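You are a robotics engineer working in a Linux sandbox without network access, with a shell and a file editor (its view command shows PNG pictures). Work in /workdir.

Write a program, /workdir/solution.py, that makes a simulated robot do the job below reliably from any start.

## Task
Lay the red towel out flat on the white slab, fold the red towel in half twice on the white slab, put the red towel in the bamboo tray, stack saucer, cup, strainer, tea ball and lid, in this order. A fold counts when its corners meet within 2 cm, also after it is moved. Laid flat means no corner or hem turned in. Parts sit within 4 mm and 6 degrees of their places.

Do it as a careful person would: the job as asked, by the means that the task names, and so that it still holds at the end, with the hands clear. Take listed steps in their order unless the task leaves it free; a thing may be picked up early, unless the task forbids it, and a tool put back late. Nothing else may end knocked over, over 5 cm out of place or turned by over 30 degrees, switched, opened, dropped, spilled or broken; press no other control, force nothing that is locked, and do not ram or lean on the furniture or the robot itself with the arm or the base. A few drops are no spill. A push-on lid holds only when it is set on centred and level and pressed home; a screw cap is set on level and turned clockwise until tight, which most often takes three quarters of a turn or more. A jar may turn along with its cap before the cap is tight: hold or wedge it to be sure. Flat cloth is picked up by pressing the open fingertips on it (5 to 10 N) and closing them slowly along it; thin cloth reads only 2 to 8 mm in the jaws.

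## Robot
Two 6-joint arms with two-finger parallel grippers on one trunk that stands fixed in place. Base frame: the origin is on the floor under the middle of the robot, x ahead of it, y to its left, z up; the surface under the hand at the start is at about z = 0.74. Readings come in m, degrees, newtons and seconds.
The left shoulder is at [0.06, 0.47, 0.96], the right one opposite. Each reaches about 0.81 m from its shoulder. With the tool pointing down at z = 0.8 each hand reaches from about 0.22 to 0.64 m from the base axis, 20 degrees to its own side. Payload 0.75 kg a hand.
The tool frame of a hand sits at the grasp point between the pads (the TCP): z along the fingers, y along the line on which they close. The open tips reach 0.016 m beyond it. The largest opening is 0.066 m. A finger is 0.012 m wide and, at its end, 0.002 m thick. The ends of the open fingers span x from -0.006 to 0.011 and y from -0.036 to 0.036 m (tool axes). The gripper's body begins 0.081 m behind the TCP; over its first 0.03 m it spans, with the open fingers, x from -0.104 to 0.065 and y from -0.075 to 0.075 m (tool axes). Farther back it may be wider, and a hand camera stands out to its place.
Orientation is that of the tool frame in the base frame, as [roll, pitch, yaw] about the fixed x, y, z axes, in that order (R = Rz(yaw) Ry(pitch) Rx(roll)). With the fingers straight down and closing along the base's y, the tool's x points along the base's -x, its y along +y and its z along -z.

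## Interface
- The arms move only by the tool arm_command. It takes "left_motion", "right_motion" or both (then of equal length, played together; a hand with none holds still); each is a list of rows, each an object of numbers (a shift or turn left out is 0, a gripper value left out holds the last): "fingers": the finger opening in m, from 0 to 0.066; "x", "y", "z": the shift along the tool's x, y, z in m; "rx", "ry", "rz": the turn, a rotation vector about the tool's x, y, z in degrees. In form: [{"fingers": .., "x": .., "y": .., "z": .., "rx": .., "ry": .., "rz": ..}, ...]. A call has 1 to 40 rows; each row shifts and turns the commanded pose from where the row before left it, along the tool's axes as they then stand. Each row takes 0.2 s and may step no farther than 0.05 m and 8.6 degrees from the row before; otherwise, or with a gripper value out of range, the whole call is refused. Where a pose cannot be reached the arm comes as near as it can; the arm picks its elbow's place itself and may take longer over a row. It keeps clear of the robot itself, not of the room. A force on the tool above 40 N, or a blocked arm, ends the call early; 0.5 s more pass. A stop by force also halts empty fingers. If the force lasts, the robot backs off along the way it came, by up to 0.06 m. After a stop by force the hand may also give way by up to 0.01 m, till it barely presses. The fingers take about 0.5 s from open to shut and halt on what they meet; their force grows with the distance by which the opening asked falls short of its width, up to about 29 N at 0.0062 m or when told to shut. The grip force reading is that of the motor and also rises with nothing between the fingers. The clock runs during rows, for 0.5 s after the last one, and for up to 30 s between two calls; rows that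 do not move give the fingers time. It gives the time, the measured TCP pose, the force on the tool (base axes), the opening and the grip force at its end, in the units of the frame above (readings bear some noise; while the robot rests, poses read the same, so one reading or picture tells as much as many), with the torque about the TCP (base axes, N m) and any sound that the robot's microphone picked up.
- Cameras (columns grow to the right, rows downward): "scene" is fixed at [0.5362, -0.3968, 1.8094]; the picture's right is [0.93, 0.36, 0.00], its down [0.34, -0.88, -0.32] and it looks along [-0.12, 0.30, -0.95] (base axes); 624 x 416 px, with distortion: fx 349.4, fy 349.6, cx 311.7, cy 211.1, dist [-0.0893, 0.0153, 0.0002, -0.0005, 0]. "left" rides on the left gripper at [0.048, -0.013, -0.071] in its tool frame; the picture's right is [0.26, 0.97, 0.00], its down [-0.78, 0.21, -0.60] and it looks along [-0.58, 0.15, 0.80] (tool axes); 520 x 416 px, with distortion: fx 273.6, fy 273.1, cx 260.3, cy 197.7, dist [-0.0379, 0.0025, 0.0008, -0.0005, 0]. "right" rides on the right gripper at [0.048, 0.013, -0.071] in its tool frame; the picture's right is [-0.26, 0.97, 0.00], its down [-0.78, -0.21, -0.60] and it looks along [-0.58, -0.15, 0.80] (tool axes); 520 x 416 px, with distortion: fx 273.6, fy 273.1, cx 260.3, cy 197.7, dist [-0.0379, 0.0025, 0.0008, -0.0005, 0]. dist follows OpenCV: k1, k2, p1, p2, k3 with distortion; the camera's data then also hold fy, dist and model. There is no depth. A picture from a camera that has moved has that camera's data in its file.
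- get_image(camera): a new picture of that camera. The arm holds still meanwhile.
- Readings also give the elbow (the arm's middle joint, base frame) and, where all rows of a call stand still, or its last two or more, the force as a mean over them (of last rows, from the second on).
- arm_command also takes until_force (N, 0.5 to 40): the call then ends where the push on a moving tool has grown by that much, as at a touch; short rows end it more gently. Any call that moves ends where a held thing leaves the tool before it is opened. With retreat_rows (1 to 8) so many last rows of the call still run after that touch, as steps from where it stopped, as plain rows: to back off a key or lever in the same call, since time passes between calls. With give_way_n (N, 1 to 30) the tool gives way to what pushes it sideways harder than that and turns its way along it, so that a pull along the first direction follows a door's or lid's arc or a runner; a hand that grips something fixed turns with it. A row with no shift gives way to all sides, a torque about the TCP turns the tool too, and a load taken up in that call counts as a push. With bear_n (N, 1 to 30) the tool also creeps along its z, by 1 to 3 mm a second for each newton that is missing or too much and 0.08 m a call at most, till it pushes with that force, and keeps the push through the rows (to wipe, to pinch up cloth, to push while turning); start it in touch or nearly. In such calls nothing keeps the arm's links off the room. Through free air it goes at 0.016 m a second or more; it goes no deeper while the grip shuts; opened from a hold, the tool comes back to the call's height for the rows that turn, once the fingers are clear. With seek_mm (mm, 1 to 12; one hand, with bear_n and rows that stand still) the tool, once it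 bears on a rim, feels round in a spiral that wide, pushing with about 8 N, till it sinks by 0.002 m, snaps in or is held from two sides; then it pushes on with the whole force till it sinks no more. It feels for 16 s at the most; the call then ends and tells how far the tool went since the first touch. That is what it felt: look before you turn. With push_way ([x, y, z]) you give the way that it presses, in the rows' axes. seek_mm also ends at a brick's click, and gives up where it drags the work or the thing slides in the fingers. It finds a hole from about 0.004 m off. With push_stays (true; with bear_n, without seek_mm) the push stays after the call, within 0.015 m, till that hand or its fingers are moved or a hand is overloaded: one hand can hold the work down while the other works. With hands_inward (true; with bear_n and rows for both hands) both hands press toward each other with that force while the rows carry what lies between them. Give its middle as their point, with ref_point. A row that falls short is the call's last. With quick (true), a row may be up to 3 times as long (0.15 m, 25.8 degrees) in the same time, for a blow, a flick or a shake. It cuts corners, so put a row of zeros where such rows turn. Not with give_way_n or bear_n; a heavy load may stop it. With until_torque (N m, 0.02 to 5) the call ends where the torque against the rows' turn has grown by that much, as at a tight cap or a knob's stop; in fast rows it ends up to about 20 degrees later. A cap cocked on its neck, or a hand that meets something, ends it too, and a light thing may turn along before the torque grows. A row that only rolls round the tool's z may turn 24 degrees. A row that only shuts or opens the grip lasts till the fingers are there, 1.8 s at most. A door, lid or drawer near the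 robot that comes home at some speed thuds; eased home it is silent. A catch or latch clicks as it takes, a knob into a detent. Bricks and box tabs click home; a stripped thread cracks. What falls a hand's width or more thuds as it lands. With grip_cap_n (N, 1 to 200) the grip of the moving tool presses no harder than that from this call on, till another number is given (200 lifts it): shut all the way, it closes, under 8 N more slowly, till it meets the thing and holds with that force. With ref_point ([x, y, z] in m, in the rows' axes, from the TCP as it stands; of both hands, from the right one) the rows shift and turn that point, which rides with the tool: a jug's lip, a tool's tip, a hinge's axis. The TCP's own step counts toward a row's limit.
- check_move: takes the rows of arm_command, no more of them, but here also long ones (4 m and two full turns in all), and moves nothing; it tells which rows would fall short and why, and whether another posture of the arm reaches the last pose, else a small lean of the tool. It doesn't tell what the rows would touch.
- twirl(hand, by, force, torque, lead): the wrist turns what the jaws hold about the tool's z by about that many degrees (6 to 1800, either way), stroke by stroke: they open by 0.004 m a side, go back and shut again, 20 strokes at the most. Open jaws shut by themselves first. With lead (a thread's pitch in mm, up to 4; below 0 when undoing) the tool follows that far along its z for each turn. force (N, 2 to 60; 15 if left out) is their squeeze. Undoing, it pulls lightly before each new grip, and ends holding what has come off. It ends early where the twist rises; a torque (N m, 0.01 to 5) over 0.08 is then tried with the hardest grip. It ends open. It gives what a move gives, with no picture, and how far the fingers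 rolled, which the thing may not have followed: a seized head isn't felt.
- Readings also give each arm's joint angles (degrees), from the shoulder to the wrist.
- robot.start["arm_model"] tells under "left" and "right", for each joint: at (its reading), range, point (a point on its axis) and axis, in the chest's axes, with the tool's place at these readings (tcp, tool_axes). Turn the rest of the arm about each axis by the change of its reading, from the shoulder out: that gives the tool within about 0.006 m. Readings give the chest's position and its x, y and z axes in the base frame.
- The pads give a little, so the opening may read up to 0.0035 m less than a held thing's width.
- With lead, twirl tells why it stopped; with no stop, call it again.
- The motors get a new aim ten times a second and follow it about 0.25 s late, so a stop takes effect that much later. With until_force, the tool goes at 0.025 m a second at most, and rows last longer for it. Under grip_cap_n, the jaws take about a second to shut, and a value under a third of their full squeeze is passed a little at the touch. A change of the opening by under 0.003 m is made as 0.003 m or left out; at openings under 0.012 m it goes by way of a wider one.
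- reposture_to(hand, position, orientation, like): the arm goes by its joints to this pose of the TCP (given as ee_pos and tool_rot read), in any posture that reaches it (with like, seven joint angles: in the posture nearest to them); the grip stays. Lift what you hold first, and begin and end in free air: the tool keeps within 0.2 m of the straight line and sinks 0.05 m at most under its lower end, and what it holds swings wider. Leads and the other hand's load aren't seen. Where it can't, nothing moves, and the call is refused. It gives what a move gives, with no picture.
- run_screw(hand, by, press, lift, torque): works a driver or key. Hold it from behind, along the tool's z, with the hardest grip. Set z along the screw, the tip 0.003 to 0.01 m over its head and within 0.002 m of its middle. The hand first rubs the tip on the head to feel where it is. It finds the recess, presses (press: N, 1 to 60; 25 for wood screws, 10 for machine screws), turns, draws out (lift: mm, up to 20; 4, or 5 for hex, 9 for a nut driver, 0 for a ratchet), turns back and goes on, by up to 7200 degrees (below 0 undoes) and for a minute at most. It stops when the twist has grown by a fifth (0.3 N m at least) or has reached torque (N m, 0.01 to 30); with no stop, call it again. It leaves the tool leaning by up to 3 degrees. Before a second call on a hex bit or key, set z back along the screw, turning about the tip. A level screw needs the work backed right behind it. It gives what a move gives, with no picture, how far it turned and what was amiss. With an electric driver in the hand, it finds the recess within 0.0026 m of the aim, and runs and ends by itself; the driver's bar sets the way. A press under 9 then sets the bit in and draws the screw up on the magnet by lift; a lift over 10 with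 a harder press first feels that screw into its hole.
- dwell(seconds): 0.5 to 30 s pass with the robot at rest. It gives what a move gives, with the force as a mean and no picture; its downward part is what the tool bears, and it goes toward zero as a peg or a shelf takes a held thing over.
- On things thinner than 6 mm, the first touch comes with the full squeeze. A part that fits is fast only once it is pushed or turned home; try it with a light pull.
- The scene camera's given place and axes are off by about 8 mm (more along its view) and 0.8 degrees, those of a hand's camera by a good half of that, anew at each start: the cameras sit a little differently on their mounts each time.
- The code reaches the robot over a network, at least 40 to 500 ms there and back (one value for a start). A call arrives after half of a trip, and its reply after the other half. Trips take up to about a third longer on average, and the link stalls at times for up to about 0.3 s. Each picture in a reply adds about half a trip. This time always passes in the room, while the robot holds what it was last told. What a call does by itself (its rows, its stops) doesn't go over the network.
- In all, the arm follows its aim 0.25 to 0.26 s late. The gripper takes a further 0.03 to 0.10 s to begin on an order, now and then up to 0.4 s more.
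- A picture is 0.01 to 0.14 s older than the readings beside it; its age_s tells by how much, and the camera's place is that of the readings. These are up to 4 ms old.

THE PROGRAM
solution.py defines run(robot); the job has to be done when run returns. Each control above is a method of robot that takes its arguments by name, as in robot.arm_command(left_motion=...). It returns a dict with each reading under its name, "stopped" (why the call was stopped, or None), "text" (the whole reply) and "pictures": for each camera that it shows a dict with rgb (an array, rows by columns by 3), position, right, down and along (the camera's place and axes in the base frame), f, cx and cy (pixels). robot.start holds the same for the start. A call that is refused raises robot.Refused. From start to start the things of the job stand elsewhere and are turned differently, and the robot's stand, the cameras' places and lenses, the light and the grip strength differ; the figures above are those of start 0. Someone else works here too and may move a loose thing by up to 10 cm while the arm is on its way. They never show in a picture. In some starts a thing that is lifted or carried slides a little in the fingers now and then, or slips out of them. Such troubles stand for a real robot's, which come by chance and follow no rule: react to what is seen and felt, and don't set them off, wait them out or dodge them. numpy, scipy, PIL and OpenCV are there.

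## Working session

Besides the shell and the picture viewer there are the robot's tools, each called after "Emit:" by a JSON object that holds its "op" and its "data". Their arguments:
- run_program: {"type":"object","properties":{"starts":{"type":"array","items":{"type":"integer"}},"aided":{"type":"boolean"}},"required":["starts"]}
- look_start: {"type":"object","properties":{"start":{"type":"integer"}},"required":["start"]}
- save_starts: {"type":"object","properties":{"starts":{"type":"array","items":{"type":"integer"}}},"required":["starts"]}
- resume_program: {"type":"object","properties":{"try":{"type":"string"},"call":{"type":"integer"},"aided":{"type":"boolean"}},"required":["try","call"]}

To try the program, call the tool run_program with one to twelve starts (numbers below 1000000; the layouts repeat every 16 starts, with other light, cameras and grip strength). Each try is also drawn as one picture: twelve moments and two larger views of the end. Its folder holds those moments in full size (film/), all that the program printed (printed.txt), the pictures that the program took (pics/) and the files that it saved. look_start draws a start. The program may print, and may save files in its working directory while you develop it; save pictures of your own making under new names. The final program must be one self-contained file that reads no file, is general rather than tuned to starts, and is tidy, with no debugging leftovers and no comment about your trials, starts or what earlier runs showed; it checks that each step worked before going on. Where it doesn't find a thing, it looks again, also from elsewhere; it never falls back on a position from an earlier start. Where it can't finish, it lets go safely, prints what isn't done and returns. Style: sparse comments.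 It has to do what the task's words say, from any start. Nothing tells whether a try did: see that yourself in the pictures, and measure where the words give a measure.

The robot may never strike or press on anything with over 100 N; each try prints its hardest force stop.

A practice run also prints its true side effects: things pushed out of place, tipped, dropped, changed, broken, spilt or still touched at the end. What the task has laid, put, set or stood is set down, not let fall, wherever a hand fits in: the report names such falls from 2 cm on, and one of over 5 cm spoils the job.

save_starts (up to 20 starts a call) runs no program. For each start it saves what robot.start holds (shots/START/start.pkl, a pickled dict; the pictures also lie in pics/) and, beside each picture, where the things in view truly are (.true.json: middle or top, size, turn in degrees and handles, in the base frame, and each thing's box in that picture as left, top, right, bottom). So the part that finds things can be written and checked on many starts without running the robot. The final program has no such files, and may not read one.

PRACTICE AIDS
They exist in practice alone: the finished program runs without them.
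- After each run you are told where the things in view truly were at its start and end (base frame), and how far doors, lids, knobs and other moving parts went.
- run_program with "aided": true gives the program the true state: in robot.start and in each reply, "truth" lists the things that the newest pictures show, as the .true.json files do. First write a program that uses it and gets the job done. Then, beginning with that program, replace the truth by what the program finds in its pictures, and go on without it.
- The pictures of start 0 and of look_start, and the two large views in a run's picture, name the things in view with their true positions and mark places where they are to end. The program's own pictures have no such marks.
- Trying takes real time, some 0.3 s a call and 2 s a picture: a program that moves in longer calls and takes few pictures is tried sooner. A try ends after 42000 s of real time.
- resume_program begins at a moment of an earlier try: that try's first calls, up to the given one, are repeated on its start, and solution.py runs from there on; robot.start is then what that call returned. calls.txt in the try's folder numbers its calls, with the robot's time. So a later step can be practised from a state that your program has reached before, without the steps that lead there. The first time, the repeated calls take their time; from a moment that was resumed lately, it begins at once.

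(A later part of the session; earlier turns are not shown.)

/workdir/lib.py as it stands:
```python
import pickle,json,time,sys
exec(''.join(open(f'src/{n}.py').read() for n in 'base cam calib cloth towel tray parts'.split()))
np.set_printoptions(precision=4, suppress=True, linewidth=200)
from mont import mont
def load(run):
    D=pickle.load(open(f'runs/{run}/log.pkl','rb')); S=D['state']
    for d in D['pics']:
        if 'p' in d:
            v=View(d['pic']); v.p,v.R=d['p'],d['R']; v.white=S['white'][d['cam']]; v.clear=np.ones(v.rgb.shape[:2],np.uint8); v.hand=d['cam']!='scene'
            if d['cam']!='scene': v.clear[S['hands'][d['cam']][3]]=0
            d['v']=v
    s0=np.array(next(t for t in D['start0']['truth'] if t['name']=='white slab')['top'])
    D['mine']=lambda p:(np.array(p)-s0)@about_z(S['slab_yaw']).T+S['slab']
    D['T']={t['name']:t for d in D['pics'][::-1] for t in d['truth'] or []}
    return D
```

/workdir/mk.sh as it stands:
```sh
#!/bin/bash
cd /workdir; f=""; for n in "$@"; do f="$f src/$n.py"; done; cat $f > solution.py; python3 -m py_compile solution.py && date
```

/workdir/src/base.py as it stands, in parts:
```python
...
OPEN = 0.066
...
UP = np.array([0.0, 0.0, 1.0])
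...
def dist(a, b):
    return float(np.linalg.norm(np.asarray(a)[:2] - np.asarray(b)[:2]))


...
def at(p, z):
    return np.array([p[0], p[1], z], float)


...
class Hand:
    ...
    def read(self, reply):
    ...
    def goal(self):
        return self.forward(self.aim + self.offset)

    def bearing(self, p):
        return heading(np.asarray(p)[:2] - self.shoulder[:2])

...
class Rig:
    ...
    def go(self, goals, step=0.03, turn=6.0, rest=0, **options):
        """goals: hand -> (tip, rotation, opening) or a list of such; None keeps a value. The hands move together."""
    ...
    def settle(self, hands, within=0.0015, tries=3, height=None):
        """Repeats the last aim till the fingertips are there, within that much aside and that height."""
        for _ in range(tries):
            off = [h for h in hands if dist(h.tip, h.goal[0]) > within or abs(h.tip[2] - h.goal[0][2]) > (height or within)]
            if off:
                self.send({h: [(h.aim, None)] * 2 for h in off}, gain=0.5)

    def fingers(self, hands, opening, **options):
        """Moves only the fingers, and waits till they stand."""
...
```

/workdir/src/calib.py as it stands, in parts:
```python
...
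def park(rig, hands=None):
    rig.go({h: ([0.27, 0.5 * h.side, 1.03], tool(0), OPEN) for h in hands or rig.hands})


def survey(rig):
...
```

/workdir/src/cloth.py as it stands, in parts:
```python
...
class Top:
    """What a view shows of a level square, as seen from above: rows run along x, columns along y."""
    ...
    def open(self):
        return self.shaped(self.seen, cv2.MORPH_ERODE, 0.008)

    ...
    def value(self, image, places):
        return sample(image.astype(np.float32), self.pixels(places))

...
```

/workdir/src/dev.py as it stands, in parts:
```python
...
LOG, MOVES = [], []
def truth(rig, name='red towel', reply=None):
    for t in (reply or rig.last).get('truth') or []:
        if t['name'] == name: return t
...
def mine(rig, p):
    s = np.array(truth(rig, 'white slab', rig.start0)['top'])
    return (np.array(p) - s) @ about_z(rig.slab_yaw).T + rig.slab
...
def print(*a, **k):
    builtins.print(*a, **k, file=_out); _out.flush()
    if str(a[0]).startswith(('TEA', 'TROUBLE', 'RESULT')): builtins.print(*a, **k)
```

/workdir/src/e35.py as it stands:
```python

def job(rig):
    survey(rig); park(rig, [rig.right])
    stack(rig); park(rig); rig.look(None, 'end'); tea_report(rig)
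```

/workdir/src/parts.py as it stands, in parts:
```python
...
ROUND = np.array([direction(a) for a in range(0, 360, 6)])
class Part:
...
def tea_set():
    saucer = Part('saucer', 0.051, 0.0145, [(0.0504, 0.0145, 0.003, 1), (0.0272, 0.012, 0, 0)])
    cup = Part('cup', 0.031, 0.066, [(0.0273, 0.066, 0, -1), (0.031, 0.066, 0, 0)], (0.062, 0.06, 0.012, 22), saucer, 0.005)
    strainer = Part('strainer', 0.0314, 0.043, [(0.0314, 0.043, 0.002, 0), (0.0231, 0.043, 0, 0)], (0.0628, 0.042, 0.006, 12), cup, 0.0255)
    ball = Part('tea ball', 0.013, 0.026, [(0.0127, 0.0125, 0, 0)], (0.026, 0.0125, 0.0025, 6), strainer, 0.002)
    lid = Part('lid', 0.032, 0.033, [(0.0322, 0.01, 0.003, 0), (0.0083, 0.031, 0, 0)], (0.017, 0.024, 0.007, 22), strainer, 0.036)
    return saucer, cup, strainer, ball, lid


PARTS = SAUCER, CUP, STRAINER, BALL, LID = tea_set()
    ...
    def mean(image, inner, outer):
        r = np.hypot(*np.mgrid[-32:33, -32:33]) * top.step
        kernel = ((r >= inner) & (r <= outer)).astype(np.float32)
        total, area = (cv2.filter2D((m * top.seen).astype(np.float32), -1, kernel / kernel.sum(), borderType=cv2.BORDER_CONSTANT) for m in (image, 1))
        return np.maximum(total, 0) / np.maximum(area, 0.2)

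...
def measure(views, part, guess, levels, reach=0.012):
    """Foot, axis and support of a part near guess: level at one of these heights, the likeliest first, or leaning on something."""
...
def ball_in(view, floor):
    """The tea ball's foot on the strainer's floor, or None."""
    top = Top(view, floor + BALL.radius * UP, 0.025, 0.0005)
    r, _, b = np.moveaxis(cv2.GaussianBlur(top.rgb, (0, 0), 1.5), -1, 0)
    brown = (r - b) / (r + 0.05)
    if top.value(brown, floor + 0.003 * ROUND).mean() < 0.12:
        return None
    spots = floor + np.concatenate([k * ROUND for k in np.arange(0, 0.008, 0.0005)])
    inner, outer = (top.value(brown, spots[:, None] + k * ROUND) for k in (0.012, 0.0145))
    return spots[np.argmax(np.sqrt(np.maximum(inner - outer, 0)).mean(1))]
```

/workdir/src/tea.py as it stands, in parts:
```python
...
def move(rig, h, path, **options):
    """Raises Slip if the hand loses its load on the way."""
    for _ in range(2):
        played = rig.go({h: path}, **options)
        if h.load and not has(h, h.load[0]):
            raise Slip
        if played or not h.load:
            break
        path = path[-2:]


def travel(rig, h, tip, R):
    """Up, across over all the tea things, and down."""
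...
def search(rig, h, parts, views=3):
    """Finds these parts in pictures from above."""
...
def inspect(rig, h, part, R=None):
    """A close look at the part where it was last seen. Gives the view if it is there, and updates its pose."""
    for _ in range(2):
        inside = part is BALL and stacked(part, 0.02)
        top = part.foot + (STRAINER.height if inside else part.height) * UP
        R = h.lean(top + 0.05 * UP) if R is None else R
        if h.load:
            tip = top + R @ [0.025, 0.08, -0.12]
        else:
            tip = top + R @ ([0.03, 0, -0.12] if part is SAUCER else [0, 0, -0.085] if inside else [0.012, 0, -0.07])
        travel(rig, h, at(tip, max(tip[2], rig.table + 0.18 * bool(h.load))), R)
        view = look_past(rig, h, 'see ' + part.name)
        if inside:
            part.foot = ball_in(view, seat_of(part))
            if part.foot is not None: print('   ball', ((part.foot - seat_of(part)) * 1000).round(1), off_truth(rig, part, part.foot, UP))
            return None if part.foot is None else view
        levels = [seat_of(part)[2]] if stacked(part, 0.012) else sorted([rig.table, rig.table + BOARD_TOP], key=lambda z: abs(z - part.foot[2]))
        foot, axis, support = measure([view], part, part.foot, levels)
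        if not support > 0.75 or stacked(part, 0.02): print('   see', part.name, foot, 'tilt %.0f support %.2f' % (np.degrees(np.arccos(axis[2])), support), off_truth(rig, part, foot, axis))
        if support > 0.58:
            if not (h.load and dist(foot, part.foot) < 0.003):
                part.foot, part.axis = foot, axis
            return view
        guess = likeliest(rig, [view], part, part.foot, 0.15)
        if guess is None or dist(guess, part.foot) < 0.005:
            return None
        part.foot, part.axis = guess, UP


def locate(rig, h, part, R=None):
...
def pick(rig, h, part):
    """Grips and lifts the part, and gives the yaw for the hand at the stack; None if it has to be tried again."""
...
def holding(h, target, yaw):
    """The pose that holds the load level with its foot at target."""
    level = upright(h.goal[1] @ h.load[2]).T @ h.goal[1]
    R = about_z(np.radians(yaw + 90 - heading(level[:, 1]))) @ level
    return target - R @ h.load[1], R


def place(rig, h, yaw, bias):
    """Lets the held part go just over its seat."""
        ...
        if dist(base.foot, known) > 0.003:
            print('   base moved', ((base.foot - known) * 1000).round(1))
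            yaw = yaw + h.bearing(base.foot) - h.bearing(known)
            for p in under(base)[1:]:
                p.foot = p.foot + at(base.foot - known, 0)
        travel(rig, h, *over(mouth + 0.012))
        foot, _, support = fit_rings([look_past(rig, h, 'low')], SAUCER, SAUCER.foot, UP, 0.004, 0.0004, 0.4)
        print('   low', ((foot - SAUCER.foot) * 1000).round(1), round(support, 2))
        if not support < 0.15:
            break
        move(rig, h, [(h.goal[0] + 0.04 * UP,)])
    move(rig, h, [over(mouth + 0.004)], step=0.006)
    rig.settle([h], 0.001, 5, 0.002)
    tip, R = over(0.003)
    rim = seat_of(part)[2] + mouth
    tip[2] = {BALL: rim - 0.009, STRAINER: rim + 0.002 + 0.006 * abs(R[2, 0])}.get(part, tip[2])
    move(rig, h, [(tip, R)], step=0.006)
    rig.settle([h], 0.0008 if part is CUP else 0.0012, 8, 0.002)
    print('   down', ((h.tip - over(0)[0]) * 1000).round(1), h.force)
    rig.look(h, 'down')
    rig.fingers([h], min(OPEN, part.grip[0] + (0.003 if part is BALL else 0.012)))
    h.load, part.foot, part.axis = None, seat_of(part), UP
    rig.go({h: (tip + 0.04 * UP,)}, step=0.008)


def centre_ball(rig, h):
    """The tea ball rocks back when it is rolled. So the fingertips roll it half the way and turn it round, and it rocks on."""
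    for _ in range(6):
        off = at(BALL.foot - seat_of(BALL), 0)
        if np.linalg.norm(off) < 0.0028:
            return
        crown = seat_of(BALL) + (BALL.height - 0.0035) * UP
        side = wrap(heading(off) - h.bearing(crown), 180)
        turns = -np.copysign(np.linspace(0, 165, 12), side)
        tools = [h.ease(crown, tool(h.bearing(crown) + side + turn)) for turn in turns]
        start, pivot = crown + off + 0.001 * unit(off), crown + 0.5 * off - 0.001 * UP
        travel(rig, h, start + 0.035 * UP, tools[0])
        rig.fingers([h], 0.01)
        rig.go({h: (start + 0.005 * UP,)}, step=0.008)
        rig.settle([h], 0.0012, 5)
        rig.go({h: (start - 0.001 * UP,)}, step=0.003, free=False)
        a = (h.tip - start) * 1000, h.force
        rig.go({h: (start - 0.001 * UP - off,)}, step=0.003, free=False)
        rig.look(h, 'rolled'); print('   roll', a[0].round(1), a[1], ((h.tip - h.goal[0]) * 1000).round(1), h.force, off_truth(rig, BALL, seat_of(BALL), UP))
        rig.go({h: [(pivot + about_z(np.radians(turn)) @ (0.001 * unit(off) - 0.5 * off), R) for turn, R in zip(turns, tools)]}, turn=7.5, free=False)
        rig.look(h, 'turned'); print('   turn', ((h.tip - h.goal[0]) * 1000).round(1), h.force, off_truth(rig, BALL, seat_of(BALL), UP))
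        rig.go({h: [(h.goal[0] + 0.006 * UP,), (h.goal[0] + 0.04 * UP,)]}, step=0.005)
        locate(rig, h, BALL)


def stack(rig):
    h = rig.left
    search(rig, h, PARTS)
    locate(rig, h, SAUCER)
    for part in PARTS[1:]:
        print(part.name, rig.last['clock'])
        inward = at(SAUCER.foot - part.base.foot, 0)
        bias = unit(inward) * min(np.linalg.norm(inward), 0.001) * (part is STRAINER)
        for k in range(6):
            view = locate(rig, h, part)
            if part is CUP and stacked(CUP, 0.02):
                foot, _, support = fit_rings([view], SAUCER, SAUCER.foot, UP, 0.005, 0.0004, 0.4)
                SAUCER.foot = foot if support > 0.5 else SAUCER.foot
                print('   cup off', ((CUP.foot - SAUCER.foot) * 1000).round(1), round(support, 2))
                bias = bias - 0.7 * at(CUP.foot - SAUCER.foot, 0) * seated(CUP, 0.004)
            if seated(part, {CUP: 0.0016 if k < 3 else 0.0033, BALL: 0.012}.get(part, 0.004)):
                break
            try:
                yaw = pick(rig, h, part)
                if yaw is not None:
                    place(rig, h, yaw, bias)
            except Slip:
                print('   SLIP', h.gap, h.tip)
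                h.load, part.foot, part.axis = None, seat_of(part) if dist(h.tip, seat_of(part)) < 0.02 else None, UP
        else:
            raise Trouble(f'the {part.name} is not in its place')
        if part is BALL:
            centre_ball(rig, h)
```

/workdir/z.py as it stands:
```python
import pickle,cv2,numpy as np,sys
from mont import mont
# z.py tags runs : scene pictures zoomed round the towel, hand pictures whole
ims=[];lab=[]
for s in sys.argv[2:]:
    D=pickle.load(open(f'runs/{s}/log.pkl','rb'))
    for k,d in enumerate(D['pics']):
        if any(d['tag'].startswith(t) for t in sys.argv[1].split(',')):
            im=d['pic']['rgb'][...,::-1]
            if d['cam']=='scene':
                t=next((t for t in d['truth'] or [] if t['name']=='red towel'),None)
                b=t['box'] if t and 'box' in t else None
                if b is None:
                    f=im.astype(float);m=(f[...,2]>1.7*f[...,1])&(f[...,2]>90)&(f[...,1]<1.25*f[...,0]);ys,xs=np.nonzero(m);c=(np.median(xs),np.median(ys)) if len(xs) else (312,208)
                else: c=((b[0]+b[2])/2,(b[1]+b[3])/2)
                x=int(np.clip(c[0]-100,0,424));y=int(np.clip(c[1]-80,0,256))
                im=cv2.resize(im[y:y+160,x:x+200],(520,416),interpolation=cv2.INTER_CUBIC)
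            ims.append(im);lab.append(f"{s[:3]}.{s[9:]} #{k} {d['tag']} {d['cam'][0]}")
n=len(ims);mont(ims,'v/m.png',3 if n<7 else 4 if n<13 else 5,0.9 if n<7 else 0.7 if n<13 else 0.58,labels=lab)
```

Emit:
{"op": "run_program", "data": {"starts": [4,6,8,10,13,3], "aided": true}}

```text
start 4: the program ran to its end; ended at 251 s after 177 calls; force stops 0; side effects: none; picture: runs/068_start4/film.png
truly, at the start (base frame, m): red towel middle [0.569, 0.129, 0.764], its own corners [[0.626, 0.22, 0.741], [0.52, 0.125, 0.741], [0.514, 0.022, 0.741], [0.688, 0.154, 0.741]], 22% lying open; white slab top [0.448, 0.03, 0.74], turned -90.0 degrees; towel tray top [0.437, -0.258, 0.746], turned -76.0 degrees; green saucer middle [0.302, 0.361, 0.757], turned 94.0 degrees; green tea cup middle [0.408, 0.405, 0.783], turned -88.0 degrees; tea strainer middle [0.439, 0.311, 0.771], turned -88.0 degrees; pressed tea ball middle [0.526, 0.315, 0.762], turned -89.0 degrees; green cup lid middle [0.678, 0.369, 0.756], turned -109.0 degrees; tea board middle [0.412, 0.358, 0.747], turned -88.0 degrees; bamboo tray middle [0.437, -0.258, 0.751], turned -76.0 degrees
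truly, at the end (base frame, m): red towel middle [0.569, 0.129, 0.764], its own corners [[0.626, 0.22, 0.741], [0.52, 0.125, 0.741], [0.514, 0.022, 0.741], [0.688, 0.154, 0.741]], 22% lying open; white slab top [0.448, 0.03, 0.74], turned -90.0 degrees; towel tray top [0.437, -0.258, 0.746], turned -76.0 degrees; green saucer middle [0.304, 0.361, 0.757], turned 94.0 degrees; green tea cup middle [0.305, 0.36, 0.788], turned -100.0 degrees; tea strainer middle [0.306, 0.359, 0.802], turned -99.0 degrees; pressed tea ball middle [0.313, 0.358, 0.794], turned 94.0 degrees; green cup lid middle [0.678, 0.369, 0.756], turned -109.0 degrees; tea board middle [0.412, 0.358, 0.747], turned -88.0 degrees; bamboo tray middle [0.437, -0.258, 0.751], turned -76.0 degrees
TROUBLE the tea ball was not found

start 6: the program ran to its end; ended at 379 s after 197 calls; force stops 0; side effects: none; picture: runs/068_start6/film.png
truly, at the start (base frame, m): red towel middle [0.565, 0.076, 0.762], its own corners [[0.61, 0.183, 0.741], [0.508, 0.082, 0.742], [0.561, -0.024, 0.741], [0.677, 0.101, 0.749]], 19% lying open; white slab top [0.498, -0.02, 0.74], turned -90.0 degrees; towel tray top [0.459, -0.415, 0.746], turned -82.0 degrees; green saucer middle [0.325, 0.243, 0.757], turned 113.0 degrees; green tea cup middle [0.451, 0.369, 0.783], turned -90.0 degrees; tea strainer middle [0.469, 0.25, 0.771], turned -160.0 degrees; pressed tea ball middle [0.565, 0.274, 0.762], turned -92.0 degrees; green cup lid middle [0.586, 0.392, 0.766], turned -164.0 degrees; tea board middle [0.453, 0.322, 0.747], turned -90.0 degrees
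truly, at the end (base frame, m): red towel middle [0.565, 0.076, 0.762], its own corners [[0.61, 0.183, 0.741], [0.508, 0.082, 0.742], [0.561, -0.024, 0.741], [0.677, 0.101, 0.749]], 19% lying open; white slab top [0.498, -0.02, 0.74], turned -90.0 degrees; towel tray top [0.459, -0.415, 0.746], turned -82.0 degrees; green saucer middle [0.325, 0.243, 0.757], turned 113.0 degrees; green tea cup middle [0.325, 0.243, 0.788], turned -117.0 degrees; green cup lid middle [0.324, 0.244, 0.833], turned 162.0 degrees; bamboo tray middle [0.459, -0.415, 0.751], turned -82.0 degrees; tea board middle [0.453, 0.322, 0.747], turned -90.0 degrees
TEA [('0.0', '31'), ('1.4', '14'), ('7.1', '-8'), ('0.0', '31')] 377.9

start 8: the program ran to its end; ended at 221 s after 136 calls; force stops 0; side effects: none; picture: runs/068_start8/film.png
truly, at the start (base frame, m): red towel middle [0.578, 0.054, 0.761], its own corners [[0.61, 0.162, 0.741], [0.527, 0.043, 0.741], [0.551, -0.066, 0.741], [0.642, 0.112, 0.741]], 19% lying open; white slab top [0.498, -0.07, 0.74], turned -90.0 degrees; towel tray top [0.457, -0.425, 0.746], turned -86.0 degrees; green saucer middle [0.426, 0.22, 0.757], turned -86.0 degrees; green tea cup middle [0.51, 0.302, 0.783], turned -86.0 degrees; tea strainer middle [0.544, 0.209, 0.771], turned -86.0 degrees; pressed tea ball middle [0.631, 0.216, 0.762], turned -87.0 degrees; green cup lid middle [0.612, 0.305, 0.766], turned -86.0 degrees; tea board middle [0.515, 0.255, 0.747], turned -86.0 degrees
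truly, at the end (base frame, m): red towel middle [0.578, 0.054, 0.761], its own corners [[0.61, 0.162, 0.741], [0.527, 0.043, 0.741], [0.551, -0.066, 0.741], [0.642, 0.112, 0.741]], 19% lying open; white slab top [0.498, -0.07, 0.74], turned -90.0 degrees; towel tray top [0.457, -0.425, 0.746], turned -86.0 degrees; green saucer middle [0.426, 0.22, 0.757], turned -86.0 degrees; green tea cup middle [0.426, 0.219, 0.788], turned -100.0 degrees; tea strainer middle [0.426, 0.22, 0.802], turned -91.0 degrees; green cup lid middle [0.612, 0.305, 0.766], turned -86.0 degrees; tea board middle [0.515, 0.255, 0.747], turned -86.0 degrees; bamboo tray middle [0.457, -0.425, 0.751], turned -86.0 degrees
TROUBLE the tea ball was not found

start 10: the program ran to its end; ended at 366 s after 233 calls; force stops 0; side effects: none; picture: runs/068_start10/film.png
truly, at the start (base frame, m): red towel middle [0.554, 0.105, 0.76], its own corners [[0.548, 0.225, 0.74], [0.489, 0.09, 0.741], [0.607, 0.009, 0.741], [0.583, 0.228, 0.741]], 27% lying open; white slab top [0.448, -0.02, 0.74], turned -90.0 degrees; towel tray top [0.421, -0.305, 0.746], turned -81.0 degrees; green saucer middle [0.315, 0.262, 0.758], turned -87.0 degrees; green tea cup middle [0.4, 0.342, 0.783], turned -87.0 degrees; tea strainer middle [0.49, 0.325, 0.772], turned -34.0 degrees; pressed tea ball middle [0.52, 0.254, 0.763], turned -97.0 degrees; green cup lid middle [0.747, 0.298, 0.756], turned -51.0 degrees; tea board middle [0.405, 0.295, 0.748], turned -87.0 degrees; bamboo tray middle [0.421, -0.305, 0.751], turned -81.0 degrees
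truly, at the end (base frame, m): red towel middle [0.554, 0.105, 0.76], its own corners [[0.546, 0.226, 0.74], [0.489, 0.089, 0.741], [0.607, 0.009, 0.741], [0.584, 0.228, 0.741]], 27% lying open; white slab top [0.448, -0.02, 0.74], turned -90.0 degrees; towel tray top [0.421, -0.305, 0.746], turned -81.0 degrees; green saucer middle [0.315, 0.262, 0.757], turned -87.0 degrees; green tea cup middle [0.315, 0.262, 0.788], turned -104.0 degrees; tea strainer middle [0.314, 0.263, 0.803], turned -52.0 degrees; green cup lid middle [0.315, 0.263, 0.834], turned -56.0 degrees; bamboo tray middle [0.421, -0.305, 0.751], turned -81.0 degrees; tea board middle [0.405, 0.296, 0.748], turned -87.0 degrees
TEA [('0.0', '31'), ('1.4', '15'), ('3.6', '-7'), ('1.0', '31')] 365.8

start 13: the program ran to its end; ended at 133 s after 77 calls; force stops 0; side effects: none; picture: runs/068_start13/film.png
truly, at the start (base frame, m): red towel middle [0.619, 0.117, 0.763], its own corners [[0.618, 0.231, 0.741], [0.567, 0.093, 0.742], [0.647, 0.005, 0.741], [0.64, 0.204, 0.741]], 22% lying open; white slab top [0.498, 0.03, 0.74], turned -90.0 degrees; towel tray top [0.5, -0.37, 0.746], turned -73.0 degrees; green saucer middle [0.343, 0.299, 0.757], turned 68.0 degrees; green tea cup middle [0.471, 0.422, 0.783], turned -90.0 degrees; tea strainer middle [0.498, 0.327, 0.771], turned -90.0 degrees; pressed tea ball middle [0.585, 0.327, 0.762], turned -91.0 degrees; green cup lid middle [0.692, 0.3, 0.756], turned 114.0 degrees; bamboo tray middle [0.5, -0.37, 0.751], turned -73.0 degrees
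truly, at the end (base frame, m): red towel middle [0.619, 0.117, 0.763], its own corners [[0.618, 0.231, 0.741], [0.567, 0.093, 0.742], [0.647, 0.005, 0.741], [0.64, 0.204, 0.741]], 22% lying open; white slab top [0.498, 0.03, 0.74], turned -90.0 degrees; towel tray top [0.5, -0.37, 0.746], turned -73.0 degrees; green saucer middle [0.343, 0.298, 0.757], turned 69.0 degrees; green tea cup middle [0.342, 0.296, 0.788], turned -111.0 degrees; tea strainer middle [0.498, 0.327, 0.771], turned -90.0 degrees; pressed tea ball middle [0.585, 0.327, 0.762], turned -91.0 degrees; green cup lid middle [0.692, 0.3, 0.756], turned 114.0 degrees; tea board middle [0.473, 0.375, 0.747], turned -90.0 degrees; bamboo tray middle [0.5, -0.37, 0.751], turned -73.0 degrees
TROUBLE the cup was not found

start 3: the program ran to its end; ended at 289 s after 185 calls; force stops 0; side effects: none; picture: runs/068_start3/film.png
truly, at the start (base frame, m): red towel middle [0.507, 0.099, 0.762], its own corners [[0.529, 0.206, 0.741], [0.463, 0.086, 0.741], [0.537, -0.018, 0.741], [0.594, 0.161, 0.741]], 22% lying open; white slab top [0.448, -0.02, 0.74], turned -90.0 degrees; towel tray top [0.44, -0.411, 0.746], turned -95.0 degrees; green saucer middle [0.344, 0.3, 0.757], turned -163.0 degrees; green tea cup middle [0.472, 0.354, 0.783], turned -87.0 degrees; tea strainer middle [0.499, 0.272, 0.771], turned 15.0 degrees; pressed tea ball middle [0.59, 0.265, 0.762], turned -89.0 degrees; green cup lid middle [0.71, 0.282, 0.756], turned -15.0 degrees; tea board middle [0.476, 0.307, 0.747], turned -87.0 degrees
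truly, at the end (base frame, m): red towel middle [0.507, 0.099, 0.762], its own corners [[0.529, 0.206, 0.741], [0.463, 0.086, 0.741], [0.537, -0.018, 0.741], [0.594, 0.161, 0.741]], 22% lying open; white slab top [0.448, -0.02, 0.74], turned -90.0 degrees; towel tray top [0.44, -0.411, 0.746], turned -95.0 degrees; green saucer middle [0.345, 0.3, 0.757], turned -163.0 degrees; green tea cup middle [0.348, 0.3, 0.788], turned -104.0 degrees; tea strainer middle [0.349, 0.301, 0.802], turned 9.0 degrees; pressed tea ball middle [0.355, 0.295, 0.796], turned -64.0 degrees; green cup lid middle [0.71, 0.282, 0.756], turned -15.0 degrees; tea board middle [0.476, 0.307, 0.747], turned -87.0 degrees; bamboo tray middle [0.44, -0.411, 0.751], turned -95.0 degrees
TROUBLE the tea ball was not found
```

```bash
cd /workdir && for d in runs/068_*; do echo $d; sed -n '/^tea ball/,$p' $d/mine.txt | grep -v "see\|low\|at grip"; done
```

```text
runs/068_start10
tea ball 100.4
   down [ 0.1 -0.6 19.4] [ 0.6 -1.2  3.9]
   ball [-3.3 -5.6  0. ] T[-0.4 -1.3  0.1] t25
   roll [ 0.5 -0.6  0.5] [ 0.5 -0.5  7.4] [-1.1 -1.9  0.6] [ 5.1 -5.  -2.8] T[2.9 4.4 0.1] t26
   turn [ 1.4 -1.1  1.5] [ 5.1 -3.9 -1.7] T[1.9 4.4 0.1] t26
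   ball [-3.5 -6.1  0. ] T[-1.6 -0.7  0.1] t25
   roll [ 1.1 -0.2 -0.2] [ 0.6 -0.7  6.5] [ 0.6 -1.9  0.6] [ 4.1 -4.  -2. ] T[0.9 2.4 0.1] t38
   turn [ 1.3 -1.4  1.6] [ 4.2 -3.1 -2.3] T[-3.1  5.4  0.1] t26
   ball [ 2.  -6.2  0. ] T[-1.1 -0.8  0.1] t25
   roll [-0.5 -0.3  0.3] [ 0.5 -0.8  5.8] [-0.8 -1.4  1.5] [ 4.4 -5.1 -3.6] T[-2.1  2.4  0.1] t37
   turn [-0.2 -1.7  2.5] [ 3.4 -2.6 -2.5] T[ 0.9 -1.6 -1.9] t74
   ball [2.6 5.9 0. ] T[-0.5 -0.7  0.1] t40
   roll [0.6 0.5 0.1] [0.7 0.7 6.4] [1.8 0.8 1.2] [-5.6  4.8  4.1] T[-3.2 -2.6 -0.9] t52
   turn [ 3.3 -0.9  3.1] [ 1.9 -1.3 -0.3] T[-4.1  1.4 -1.9] t76
   ball [4.4 0.9 0. ] T[-0.7 -0.7 -1.9] t89
   roll [ 0.1 -0.1  1.8] [-0.8  0.9 10.6] [ 2.  -1.1  2.9] [ 5.3 -3.8  0.4] T[-3.1 -0.6 -0.9] t82
   turn [ 1.3 -1.   4.2] [ 3.5 -2.7  3.7] T[-5.2 -2.6 -1.9] t97
   ball [-6.1 -4.4  0. ] T[-3.2  2.9 -0.9] t132
   roll [ 1.6 -0.9  1.6] [0.4 0.  7.5] [ 2.2 -3.5  3.1] [-1.7  1.   5.4] T[-1.1  6.4 -0.9] t133
   turn [ 2.8 -1.2  4.5] [ 2.8 -2.3 -2.7] T[-4.1  3.4 -0.9] t132
   ball [ 2.6 -2.3  0. ] T[-1.5  1.1 -0.9] t132
lid 297.4
   down [0.3 0.9 4.5] [ 4.5 -4.1 -0.8]
   down [0.  0.1 2.4] [-5.2  3.4 -0.4]
TEA [('0.0', '31'), ('1.4', '15'), ('3.6', '-7'), ('1.0', '31')] 365.8
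runs/068_start13
runs/068_start3
tea ball 94.4
   down [ 0.2  1.1 19.7] [ 1.3 -0.3  1.4]
   ball [-6.4  1.4  0. ] T[-2.3 -0.2 -0.1] t25
   roll [2.2 0.7 0.3] [ 0.1  1.1 11.7] [ 3.  -1.   2.2] [-3.8  2.2  4.7] T[ 1.  -0.5 -0.1] t40
   turn [3.3 0.4 3.1] [ 4.2 -2.   0. ] T[-6.  -4.5 -1.1] t65
   ball [4.8 4.3 0. ] T[-0.2 -1.1 -1.1] t69
   roll [1.2 0.7 1.9] [-0.4  0.2  9.8] [ 1.8 -0.3  3.2] [ 4.8 -2.3  0.2] T[-3.  -3.5 -1.1] t78
   turn [ 0.5 -1.6  3.8] [ 4.6 -2.9  0.3] T[-7.   0.5 -1.1] t67
   ball [ 7.1 -2.3  0. ] T[-0.8 -0.8 -1.1] t63
   roll [1.6 0.2 1.7] [-1.8  1.6 11.8] [2.6 0.1 1.9] [ 6.4 -3.2  0.2] T[ 0.   5.5 -0.1] t32
   turn [ 3.4 -0.4  4.1] [-0.5  0.  -0.2] T[-1.  -7.5 -2.1] t82
   ball [1.6 7.3 0. ] T[ 0.6 -0.2 -2.1] t80
   roll [ 1.5 -0.1  2.6] [-3.1  1.5 16.6] [4.9 3.4 3.9] [-4.7  5.3 10.3] T[-13.    4.5  -0.1] t133
   turn [ 1.4 -3.7  4.1] [ 5.  -5.2  2. ] T[-15.   -9.5  -2.1] t129
   spot tea ball [(array([0.314 , 0.25  , 0.7517]), 0.14516668021678925)]
   spot tea ball [(array([0.442 , 0.398 , 0.7417]), 0.28541281819343567)]
   spot tea ball [(array([0.574 , 0.41  , 0.7517]), 0.21411052346229553)]
   spot tea ball [(array([0.314 , 0.25  , 0.7517]), 0.13708004355430603)]
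   spot tea ball [(array([0.308 , 0.346 , 0.7517]), 0.320337176322937)]
   spot tea ball [(array([0.39  , 0.242 , 0.7417]), 0.22251282632350922)]
TROUBLE the tea ball was not found
runs/068_start4
tea ball 127.3
   down [-0.5  0.4 23.2] [ 0.6 -1.   1.2]
   ball [-5.2  3.   0. ] T[-0.8 -0.7  1.3] t32
   roll [ 1.3 -1.1  0.4] [0.6 0.4 9.7] [ 1.2 -0.9  1.3] [-5.   3.3  3.3] T[ 1.4 -1.7  0.3] t49
   turn [ 1.6 -2.4  2.1] [ 4.6 -2.8 -2.8] T[3.4 1.3 1.3] t32
   ball [-4.1 -1.8  0. ] T[-0.7 -0.5  1.3] t32
   roll [ 0.1 -0.4  0.2] [1.6 1.1 5.6] [ 0.3 -1.5  1.4] [-5.5  2.6  1.6] T[1.4 1.3 0.3] t42
   turn [ 1.9 -2.4  3.4] [ 3.3 -2.4  0.9] T[-4.6  4.3 -0.7] t68
   spot tea ball [(array([0.534 , 0.13  , 0.7411]), 0.16022807359695435)]
   spot tea ball [(array([0.558 , 0.126 , 0.7411]), 0.12488680332899094)]
   spot tea ball [(array([0.616 , 0.174 , 0.7411]), 0.08331148326396942)]
   spot tea ball [(array([0.248 , 0.386 , 0.7411]), 0.17135894298553467)]
   spot tea ball [(array([0.386 , 0.448 , 0.7511]), 0.22303743660449982)]
   spot tea ball [(array([0.528 , 0.462 , 0.7511]), 0.1279023438692093), (array([0.311 , 0.3562, 0.7834]), 0.037380971014499664)]
TROUBLE the tea ball was not found
runs/068_start6
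tea ball 123.7
   down [-0.5 -0.6 24.8] [-4.6  3.1  0.7]
   ball [-1.4  3.2  0. ] T[-0.1  0.6 -0.2] t25
   roll [ 0.9 -0.3  0.5] [ 2.2 -0.3  5.9] [1.9 1.4 1.4] [-4.4  5.2  3. ] T[ 0.3 -1.6 -0.2] t33
   turn [ 0.9 -0.8  2.1] [ 4.7 -4.9 -1.3] T[-7.6  0.4  0.8] t35
   ball [ 7.5 -0.8  0. ] T[-0.2 -0.4  0.8] t32
   roll [ 1.2 -1.4  0.5] [ 0.7 -0.9  5.4] [ 1.6 -0.3  2.1] [ 6.3 -4.8 -2.8] T[-5.6  3.4  0.8] t25
   turn [-0.1 -1.4  2.4] [ 3.1 -1.5 -2.1] T[-5.6  3.4  0.8] t25
   ball [ 6.5 -3.8  0. ] T[ 0.9 -0.4  0.8] t25
   roll [ 1.1 -0.9  0.7] [ 0.3 -0.8  7.9] [1.6 0.5 1.3] [ 5.6 -4.7 -1.6] T[-4.6  1.4 -0.2] t41
   turn [ 2.7 -0.4  2.5] [ 1.6 -2.3 -0.5] T[-4.6 -0.6 -0.2] t52
   ball [-2.2  6.7  0. ] T[-0.8  2.  -0.2] t25
   roll [1.8 0.  0.2] [1.5 0.3 6.4] [ 2.2 -1.5  1.6] [-2.9  4.1  4.4] T[-0.6 -0.6 -0.2] t45
   turn [ 4.  -1.2  1.8] [ 4.9 -4.1  0.1] T[-3.7 -1.6 -0.2] t46
   ball [ 5.6 -3.3  0. ] T[-0.   0.1  0.8] t25
   roll [ 1.5 -0.1  0.3] [ 0.7 -0.9  6.7] [2.4 0.  0.9] [ 6.5 -4.4 -2.9] T[-4.6  1.4 -0.2] t38
   turn [ 3.4 -0.1  2.2] [ 5.  -3.8 -0.3] T[-6.6 -0.6 -0.2] t49
   ball [2.6 2.3 0. ] T[-0.1 -0.3  0.8] t32
   roll [1.7 0.1 0. ] [ 0.6 -1.5  6.6] [4.  1.2 0.5] [ 5.5 -2.6  7.4] T[-2.7 -1.6  0.8] t41
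   turn [0.7 0.7 0.8] [ 6.  -4.2 -0.6] T[-3.7 -3.6  0.8] t41
   ball [5.9 2.6 0. ] T[0.3 0.  0.8] t32
lid 335.1
   down [0.8 0.6 1.4] [ 3.4 -2.4  2.2]
TEA [('0.0', '31'), ('1.4', '14'), ('7.1', '-8'), ('0.0', '31')] 377.9
runs/068_start8
tea ball 111.3
   down [ 0.8  0.6 23.8] [ 1.7 -0.7  3. ]
   ball [-2.3  7.1  0. ] T[-0.8  1.1  0.1] t25
   roll [2.8 0.3 0.7] [ 1.1 -0.9  5.5] [3.2 0.2 1.8] [-5.9  5.2  4.4] T[-0.5 -3.   0.1] t43
   turn [ 3.6 -1.2  1.9] [ 7.3 -4.   0.4] T[-4.4 -2.   0.1] t41
   spot tea ball [(array([0.49  , 0.188 , 0.7498]), 0.12758615612983704)]
   spot tea ball [(array([0.484 , 0.336 , 0.7498]), 0.25182777643203735), (array([0.4508, 0.2193, 0.7819]), 0.06477034837007523)]
   spot tea ball [(array([0.62  , 0.36  , 0.7498]), 0.1693400889635086)]
   spot tea ball [(array([0.586 , 0.038 , 0.7398]), 0.10266732424497604)]
   spot tea ball [(array([0.578 , 0.034 , 0.7398]), 0.14640532433986664)]
   spot tea ball [(array([0.582 , 0.036 , 0.7398]), 0.15665759146213531)]
TROUBLE the tea ball was not found
```

```bash
cd /workdir && ls shots | head -30; python3 -c "
import json,glob
f=sorted(glob.glob('shots/0/pics/*left*.true.json')+glob.glob('shots/0/pics/*scene*.true.json'))
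for x in f:
    J=json.load(open(x))
    for t in (J if isinstance(J,list) else J.get('things',J)): print(t)
    break
"; cat runs/068_start13/mine.txt; python3 z.py "see cup,see tea" 068_start13 068_start8
```

```text
0
1
10
11
12
13
14
15
2
3
4
5
6
7
8
9
{'name': 'red towel', 'centre': [0.526, 0.111, 0.76], 'corners': [[0.439, 0.085, 0.78], [0.489, -0.015, 0.741], [0.639, 0.139, 0.749], [0.536, 0.218, 0.743]], 'top_z': 0.803, 'own_corners': [[0.582, 0.207, 0.742], [0.473, 0.121, 0.741], [0.503, -0.007, 0.741], [0.597, 0.148, 0.744]], 'lies_open': 0.25, 'box': [71, 95, 224, 205]}
{'name': 'white slab', 'top': [0.448, -0.02, 0.74], 'size': [0.5, 0.4], 'yaw': -90.0}
{'name': 'towel tray', 'top': [0.464, -0.36, 0.746], 'size': [0.186, 0.246], 'yaw': -104.0}
{'name': 'green saucer', 'centre': [0.318, 0.258, 0.757], 'size': [0.102, 0.102, 0.014], 'yaw': -25.0, 'tilt': 0, 'foot_top_z': [0.75, 0.764], 'box': [239, -27, 325, 70]}
{'name': 'green tea cup', 'centre': [0.421, 0.372, 0.783], 'size': [0.062, 0.062, 0.066], 'yaw': -90.0, 'tilt': 0, 'foot_top_z': [0.75, 0.816], 'box': [317, 107, 371, 164]}
{'name': 'tea strainer', 'centre': [0.634, 0.316, 0.761], 'size': [0.063, 0.063, 0.043], 'yaw': 72.0, 'tilt': 0, 'foot_top_z': [0.74, 0.783], 'box': [248, 208, 282, 243]}
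{'name': 'pressed tea ball', 'centre': [0.535, 0.277, 0.762], 'size': [0.026, 0.026, 0.026], 'yaw': -91.0, 'tilt': 13, 'foot_top_z': [0.745, 0.779], 'box': [249, 168, 265, 184]}
{'name': 'green cup lid', 'centre': [0.309, 0.372, 0.766], 'size': [0.064, 0.064, 0.033], 'yaw': 86.0, 'tilt': 0, 'foot_top_z': [0.75, 0.783], 'box': [345, 12, 400, 71]}
{'name': 'tea board', 'centre': [0.423, 0.325, 0.747], 'size': [0.17, 0.3, 0.015], 'yaw': -90.0, 'tilt': 0, 'foot_top_z': [0.74, 0.755], 'box': [232, -13, 412, 203]}
cup 52.1
   at grip [0.  0.6 0.4] tilt 0 gap 0.0605 18.9
   base moved [-0.1 -3.7 -9. ]
   low [-1.2  4.1  0.1] 0.44
   down [ 0.1 -0.1  2.1] [ 8.1 -3.4  3. ]
   see cup [0.3591 0.2964 0.7513] tilt 10 support 0.53 T[ 5.4 -0.7 -6.5] t0
   spot cup [(array([0.3116, 0.3481, 0.7423]), 0.2885136306285858), (array([0.3516, 0.2921, 0.7476]), 0.5616912841796875)]
   spot cup [(array([0.296 , 0.336 , 0.7423]), 0.22803373634815216), (array([0.3516, 0.2921, 0.7476]), 0.566196858882904)]
   see cup [0.3519 0.2852 0.7519] tilt 9 support 0.50 T[ 2.9 -3.9 -5.8] t0
   spot cup [(array([0.3136, 0.3501, 0.7423]), 0.28756481409072876), (array([0.3516, 0.2921, 0.7476]), 0.5596251487731934)]
   spot cup [(array([0.282 , 0.294 , 0.7423]), 0.24915353953838348), (array([0.3516, 0.2921, 0.7476]), 0.5738129615783691)]
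   see cup [0.351  0.2814 0.7515] tilt 13 support 0.49 T[ 3.1 -5.5 -6.7] t0
   spot cup [(array([0.3156, 0.3521, 0.7423]), 0.28899964690208435), (array([0.3516, 0.2921, 0.7476]), 0.5451740622520447)]
TROUBLE the cup was not found
```

View /workdir/v/m.png

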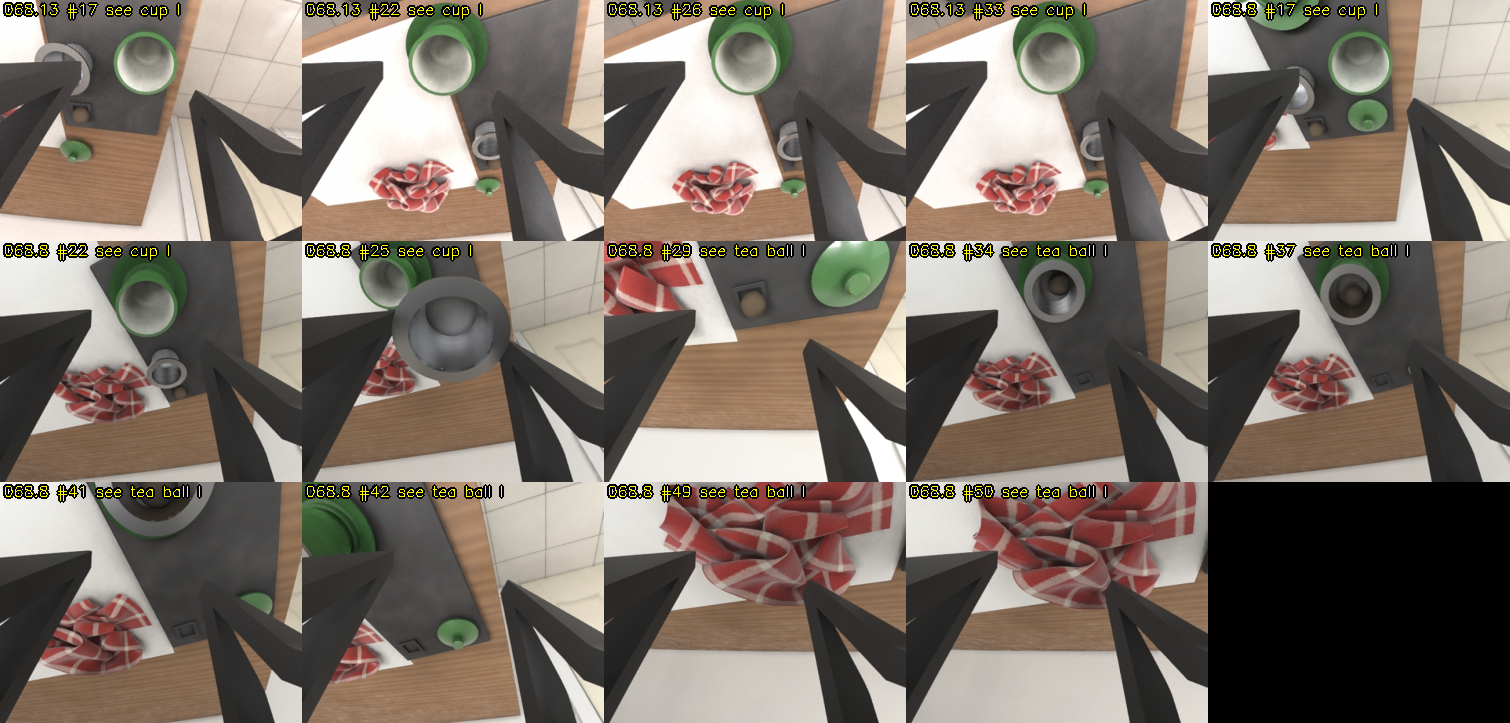

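```bash
cd /workdir && cat t7.py; python3 - <<'E'
exec(open('lib.py').read())
import glob,os
for r in sorted(glob.glob('runs/068_*')):
    r=os.path.basename(r);D=load(r);out=[]
    for i,p in enumerate(D['pics']):
        T={x['name']:x for x in (p['truth'] or [])}
        s=T.get('tea strainer') or T.get('green tea cup')
        if p['tag'].startswith('see tea') and s and p['v'].p[2]>0.9:
            c=D['mine'](s['centre']); floor=at(c, D['state']['table']+0.01+0.0325)
            if dist(p['v'].p,c)>0.07: continue
            top=Top(p['v'],floor+BALL.radius*UP,0.025,0.0005)
            rr,_,b=np.moveaxis(cv2.GaussianBlur(top.rgb,(0,0),1.5),-1,0)
            br=(rr-b)/(rr+0.05)
            out.append((i,round(float(top.value(br,floor+0.003*ROUND).mean()),2),round(float(top.value(rr,floor+0.003*ROUND).mean()),2),round(float(top.value(b,floor+0.003*ROUND).mean()),2)))
    print(r,out)
E
```

```text
exec(open('lib.py').read())
S=[]
for run in sys.argv[1:]:
    D=load(run); T={}; P=D['pics']
    for k,d in enumerate(P):
        T.update({t['name']:t for t in d['truth'] or []})
        if d['tag']=='see tea ball' and dist(T['tea strainer']['centre'],T['pressed tea ball']['centre'])<0.012:
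            S.append((d['v'],D['mine'](T['tea strainer']['centre'])-0.0195*UP,D['mine'](T['pressed tea ball']['centre'])))
def cand(v,floor,mode,ri,ro):
    top = Top(v, floor + 0.0125 * UP, 0.03, 0.0005)
    rgb=cv2.GaussianBlur(top.rgb, (0, 0), 1.5); r, g, b = np.moveaxis(rgb, -1, 0)
    brown = (r - b) / (r + 0.05)
    im={'brown':brown,'blue':-np.log(b+0.05),'mix':brown-0.5*np.log(b+0.05)}[mode]
    spots = floor + np.concatenate([k * ROUND for k in np.arange(0, 0.008, 0.0005)])
    inner, outer = (top.value(im, spots[:, None] + k * ROUND) for k in (ri, ro))
    return spots[np.argmax(np.sqrt(np.maximum(inner - outer, 0)).mean(1))]
for m in [('brown',.0095,.0145),('brown',.011,.014),('brown',.012,.0145),('blue',.0115,.014),('blue',.012,.0145),('mix',.0115,.014),('mix',.012,.0145),('mix',.011,.0135)]:
    E=np.array([(cand(v,f,*m)-b)[:2]*1000 for v,f,b in S]); print(m,E.mean(0).round(1),np.linalg.norm(E,axis=1).round(1))
ims=[]
for v,f,b in S:
    top=Top(v,f+0.0125*UP,0.03,0.00025); im=np.clip(top.rgb[...,::-1]*400,0,255).astype(np.uint8); cv2.circle(im,tuple(top.pixels(b).astype(int)),52,(0,255,255)); ims.append(im)
mont(ims,'v/m.png',6,1)
068_start10 [(34, 0.14, 0.32, 0.27), (37, 0.15, 0.31, 0.25), (40, 0.15, 0.36, 0.3), (43, 0.15, 0.39, 0.33), (46, 0.16, 0.44, 0.36), (49, 0.14, 0.28, 0.23), (52, 0.15, 0.38, 0.31)]
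068_start13 []
068_start3 [(34, 0.18, 0.39, 0.31), (37, 0.15, 0.39, 0.33), (40, 0.13, 0.34, 0.29), (43, 0.18, 0.37, 0.3), (46, 0.11, 0.3, 0.26)]
068_start4 [(41, 0.17, 0.33, 0.27), (44, 0.17, 0.36, 0.29), (47, 0.12, 0.32, 0.28)]
068_start6 [(34, 0.17, 0.46, 0.37), (37, 0.13, 0.4, 0.34), (40, 0.14, 0.38, 0.32), (43, 0.16, 0.45, 0.37), (46, 0.14, 0.4, 0.34), (49, 0.16, 0.44, 0.36), (52, 0.13, 0.4, 0.34)]
068_start8 [(34, 0.14, 0.33, 0.27), (37, 0.11, 0.3, 0.26), (41, 0.03, 0.03, 0.02)]
```

```bash
cd /workdir && cp src/tea.py src/tea_roll.py && python3 - <<'E'
s=open('src/parts.py').read()
s=s.replace("mean() < 0.12:","mean() < 0.065:").replace("(0.026, 0.0125, 0.0025, 6)","(0.026, 0.0125, 0.001, 6)")
open('src/parts.py','w').write(s)
s=open('src/tea.py').read()
a=s.index('def centre_ball(');b=s.index('def stack(')
s=s[:a]+s[b:]
s=s.replace("""        if part is BALL:
            centre_ball(rig, h)
""","")
s=s.replace("""    for _ in range(2):
        inside = part is BALL""","""    for again in range(2):
        inside = part is BALL""")
s=s.replace("measure([view], part, part.foot, levels)","measure([view], part, part.foot, levels[:1] if h.load and not again else levels)")
s=s.replace("BALL: rim - 0.009","BALL: rim - 0.0125")
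s=s.replace("""    rig.fingers([h], min(OPEN, part.grip[0] + (0.003 if part is BALL else 0.012)))
""","""    rig.fingers([h], min(OPEN, part.grip[0] + (0.0025 if part is BALL else 0.012)))
    if part is BALL:
        rig.fingers([h], 0.02)
""")
s=s.replace("def stack(rig):","""def rest_ball(rig, h, spot):
    \"\"\"Sets the tea ball down in the open, where it rocks onto its flat side; so it lands in the strainer without a leap.\"\"\"
    for k in range(3):
        locate(rig, h, BALL)
        if pick(rig, h, BALL) is not None:
            break
    travel(rig, h, *holding(h, spot + 0.02 * UP, h.bearing(spot)))
    move(rig, h, [holding(h, spot + 0.001 * UP, h.bearing(spot))], step=0.006)
    rig.settle([h], 0.003, 4, 0.001)
    rig.fingers([h], 0.04)
    h.load, BALL.foot, BALL.axis = None, spot, UP
    rig.go({h: (h.goal[0] + 0.04 * UP,)}, step=0.01)


def stack(rig):""")
open('src/tea.py','w').write(s)
open('src/e36.py','w').write('''
def job(rig):
    survey(rig); park(rig, [rig.right])
    h = rig.left
    search(rig, h, PARTS)
    locate(rig, h, SAUCER); locate(rig, h, STRAINER)
    SAUCER.foot = STRAINER.foot - (CUP.seat + STRAINER.seat) * UP
    CUP.foot = SAUCER.foot + CUP.seat * UP
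    spots = [at(STRAINER.foot + [-0.075, -0.04, 0], 0)]
    t = truth(rig, 'tea board', rig.start0); c = mine(rig, t['centre'])
    others = [mine(rig, x['centre']) for x in rig.start0['truth'] if x['name'] in ('green saucer', 'green tea cup', 'tea strainer', 'green cup lid', 'pressed tea ball')]
    spot = max((at(c + [a, b, 0], rig.table + 0.01) for a in np.arange(-0.11, 0.11, 0.01) for b in (-0.05, -0.025, 0)), key=lambda p: min(dist(p, o) for o in others))
    rest_ball(rig, h, spot)
    locate(rig, h, BALL)
    yaw = pick(rig, h, BALL)
    place(rig, h, yaw, np.zeros(3))
    locate(rig, h, BALL)
    out = []
    for p in LOG:
        T = {x['name']: x for x in p['truth'] or []}
        if 'pressed tea ball' in T and 'tea strainer' in T:
            b = T['pressed tea ball']; d = (np.array(b['centre']) - T['tea strainer']['centre']) * 1000
            k = (b['tilt'], b['yaw'], tuple(d.round().astype(int).tolist()) if np.hypot(*d[:2]) < 15 else '')
            if not out or k != out[-1]: out.append(k)
    print('RESULT', out)
''')
E
sed -i 's/    for k in range(4):\n        known = base.foot/XX/' src/tea.py; sed -i 's/        if not support < 0.15:/        if not support < 0.15 or "SOLO" in globals():/' src/tea.py; echo "SOLO=1" >> src/e36.py
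./mk.sh base cam calib cloth dev parts tea e36; python3 - <<'E'
import json,glob
for s in range(16):
    T={}
    for f in glob.glob(f'/workdir/shots/{s}/pics/*.true.json'):
        J=json.load(open(f))
        for t in (J if isinstance(J,list) else J.get('things',J)): T[t['name']]=t
    print(s,[ (n[-4:],T[n]['centre']) for n in ('green saucer','tea strainer') if n in T])
E
```

```text
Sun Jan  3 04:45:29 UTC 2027
0 [('ucer', [0.318, 0.258, 0.757]), ('iner', [0.634, 0.316, 0.761])]
1 [('ucer', [0.306, 0.364, 0.757]), ('iner', [0.427, 0.254, 0.771])]
2 [('ucer', [0.314, 0.348, 0.757]), ('iner', [0.435, 0.305, 0.771])]
3 [('ucer', [0.344, 0.3, 0.757]), ('iner', [0.499, 0.272, 0.771])]
4 [('ucer', [0.302, 0.361, 0.757]), ('iner', [0.439, 0.311, 0.771])]
5 [('ucer', [0.365, 0.244, 0.757]), ('iner', [0.504, 0.241, 0.771])]
6 [('ucer', [0.325, 0.243, 0.757]), ('iner', [0.469, 0.25, 0.771])]
7 [('ucer', [0.681, 0.282, 0.747]), ('iner', [0.433, 0.316, 0.771])]
8 [('ucer', [0.426, 0.22, 0.757]), ('iner', [0.544, 0.209, 0.771])]
9 [('ucer', [0.303, 0.278, 0.757]), ('iner', [0.464, 0.261, 0.771])]
10 [('ucer', [0.315, 0.262, 0.758]), ('iner', [0.49, 0.325, 0.772])]
11 [('ucer', [0.381, 0.341, 0.757]), ('iner', [0.497, 0.316, 0.771])]
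12 [('ucer', [0.302, 0.358, 0.757]), ('iner', [0.41, 0.458, 0.771])]
13 [('ucer', [0.343, 0.299, 0.757]), ('iner', [0.498, 0.327, 0.771])]
14 [('ucer', [0.31, 0.285, 0.757]), ('iner', [0.705, 0.229, 0.761])]
15 [('ucer', [0.391, 0.292, 0.757]), ('iner', [0.501, 0.321, 0.771])]
```

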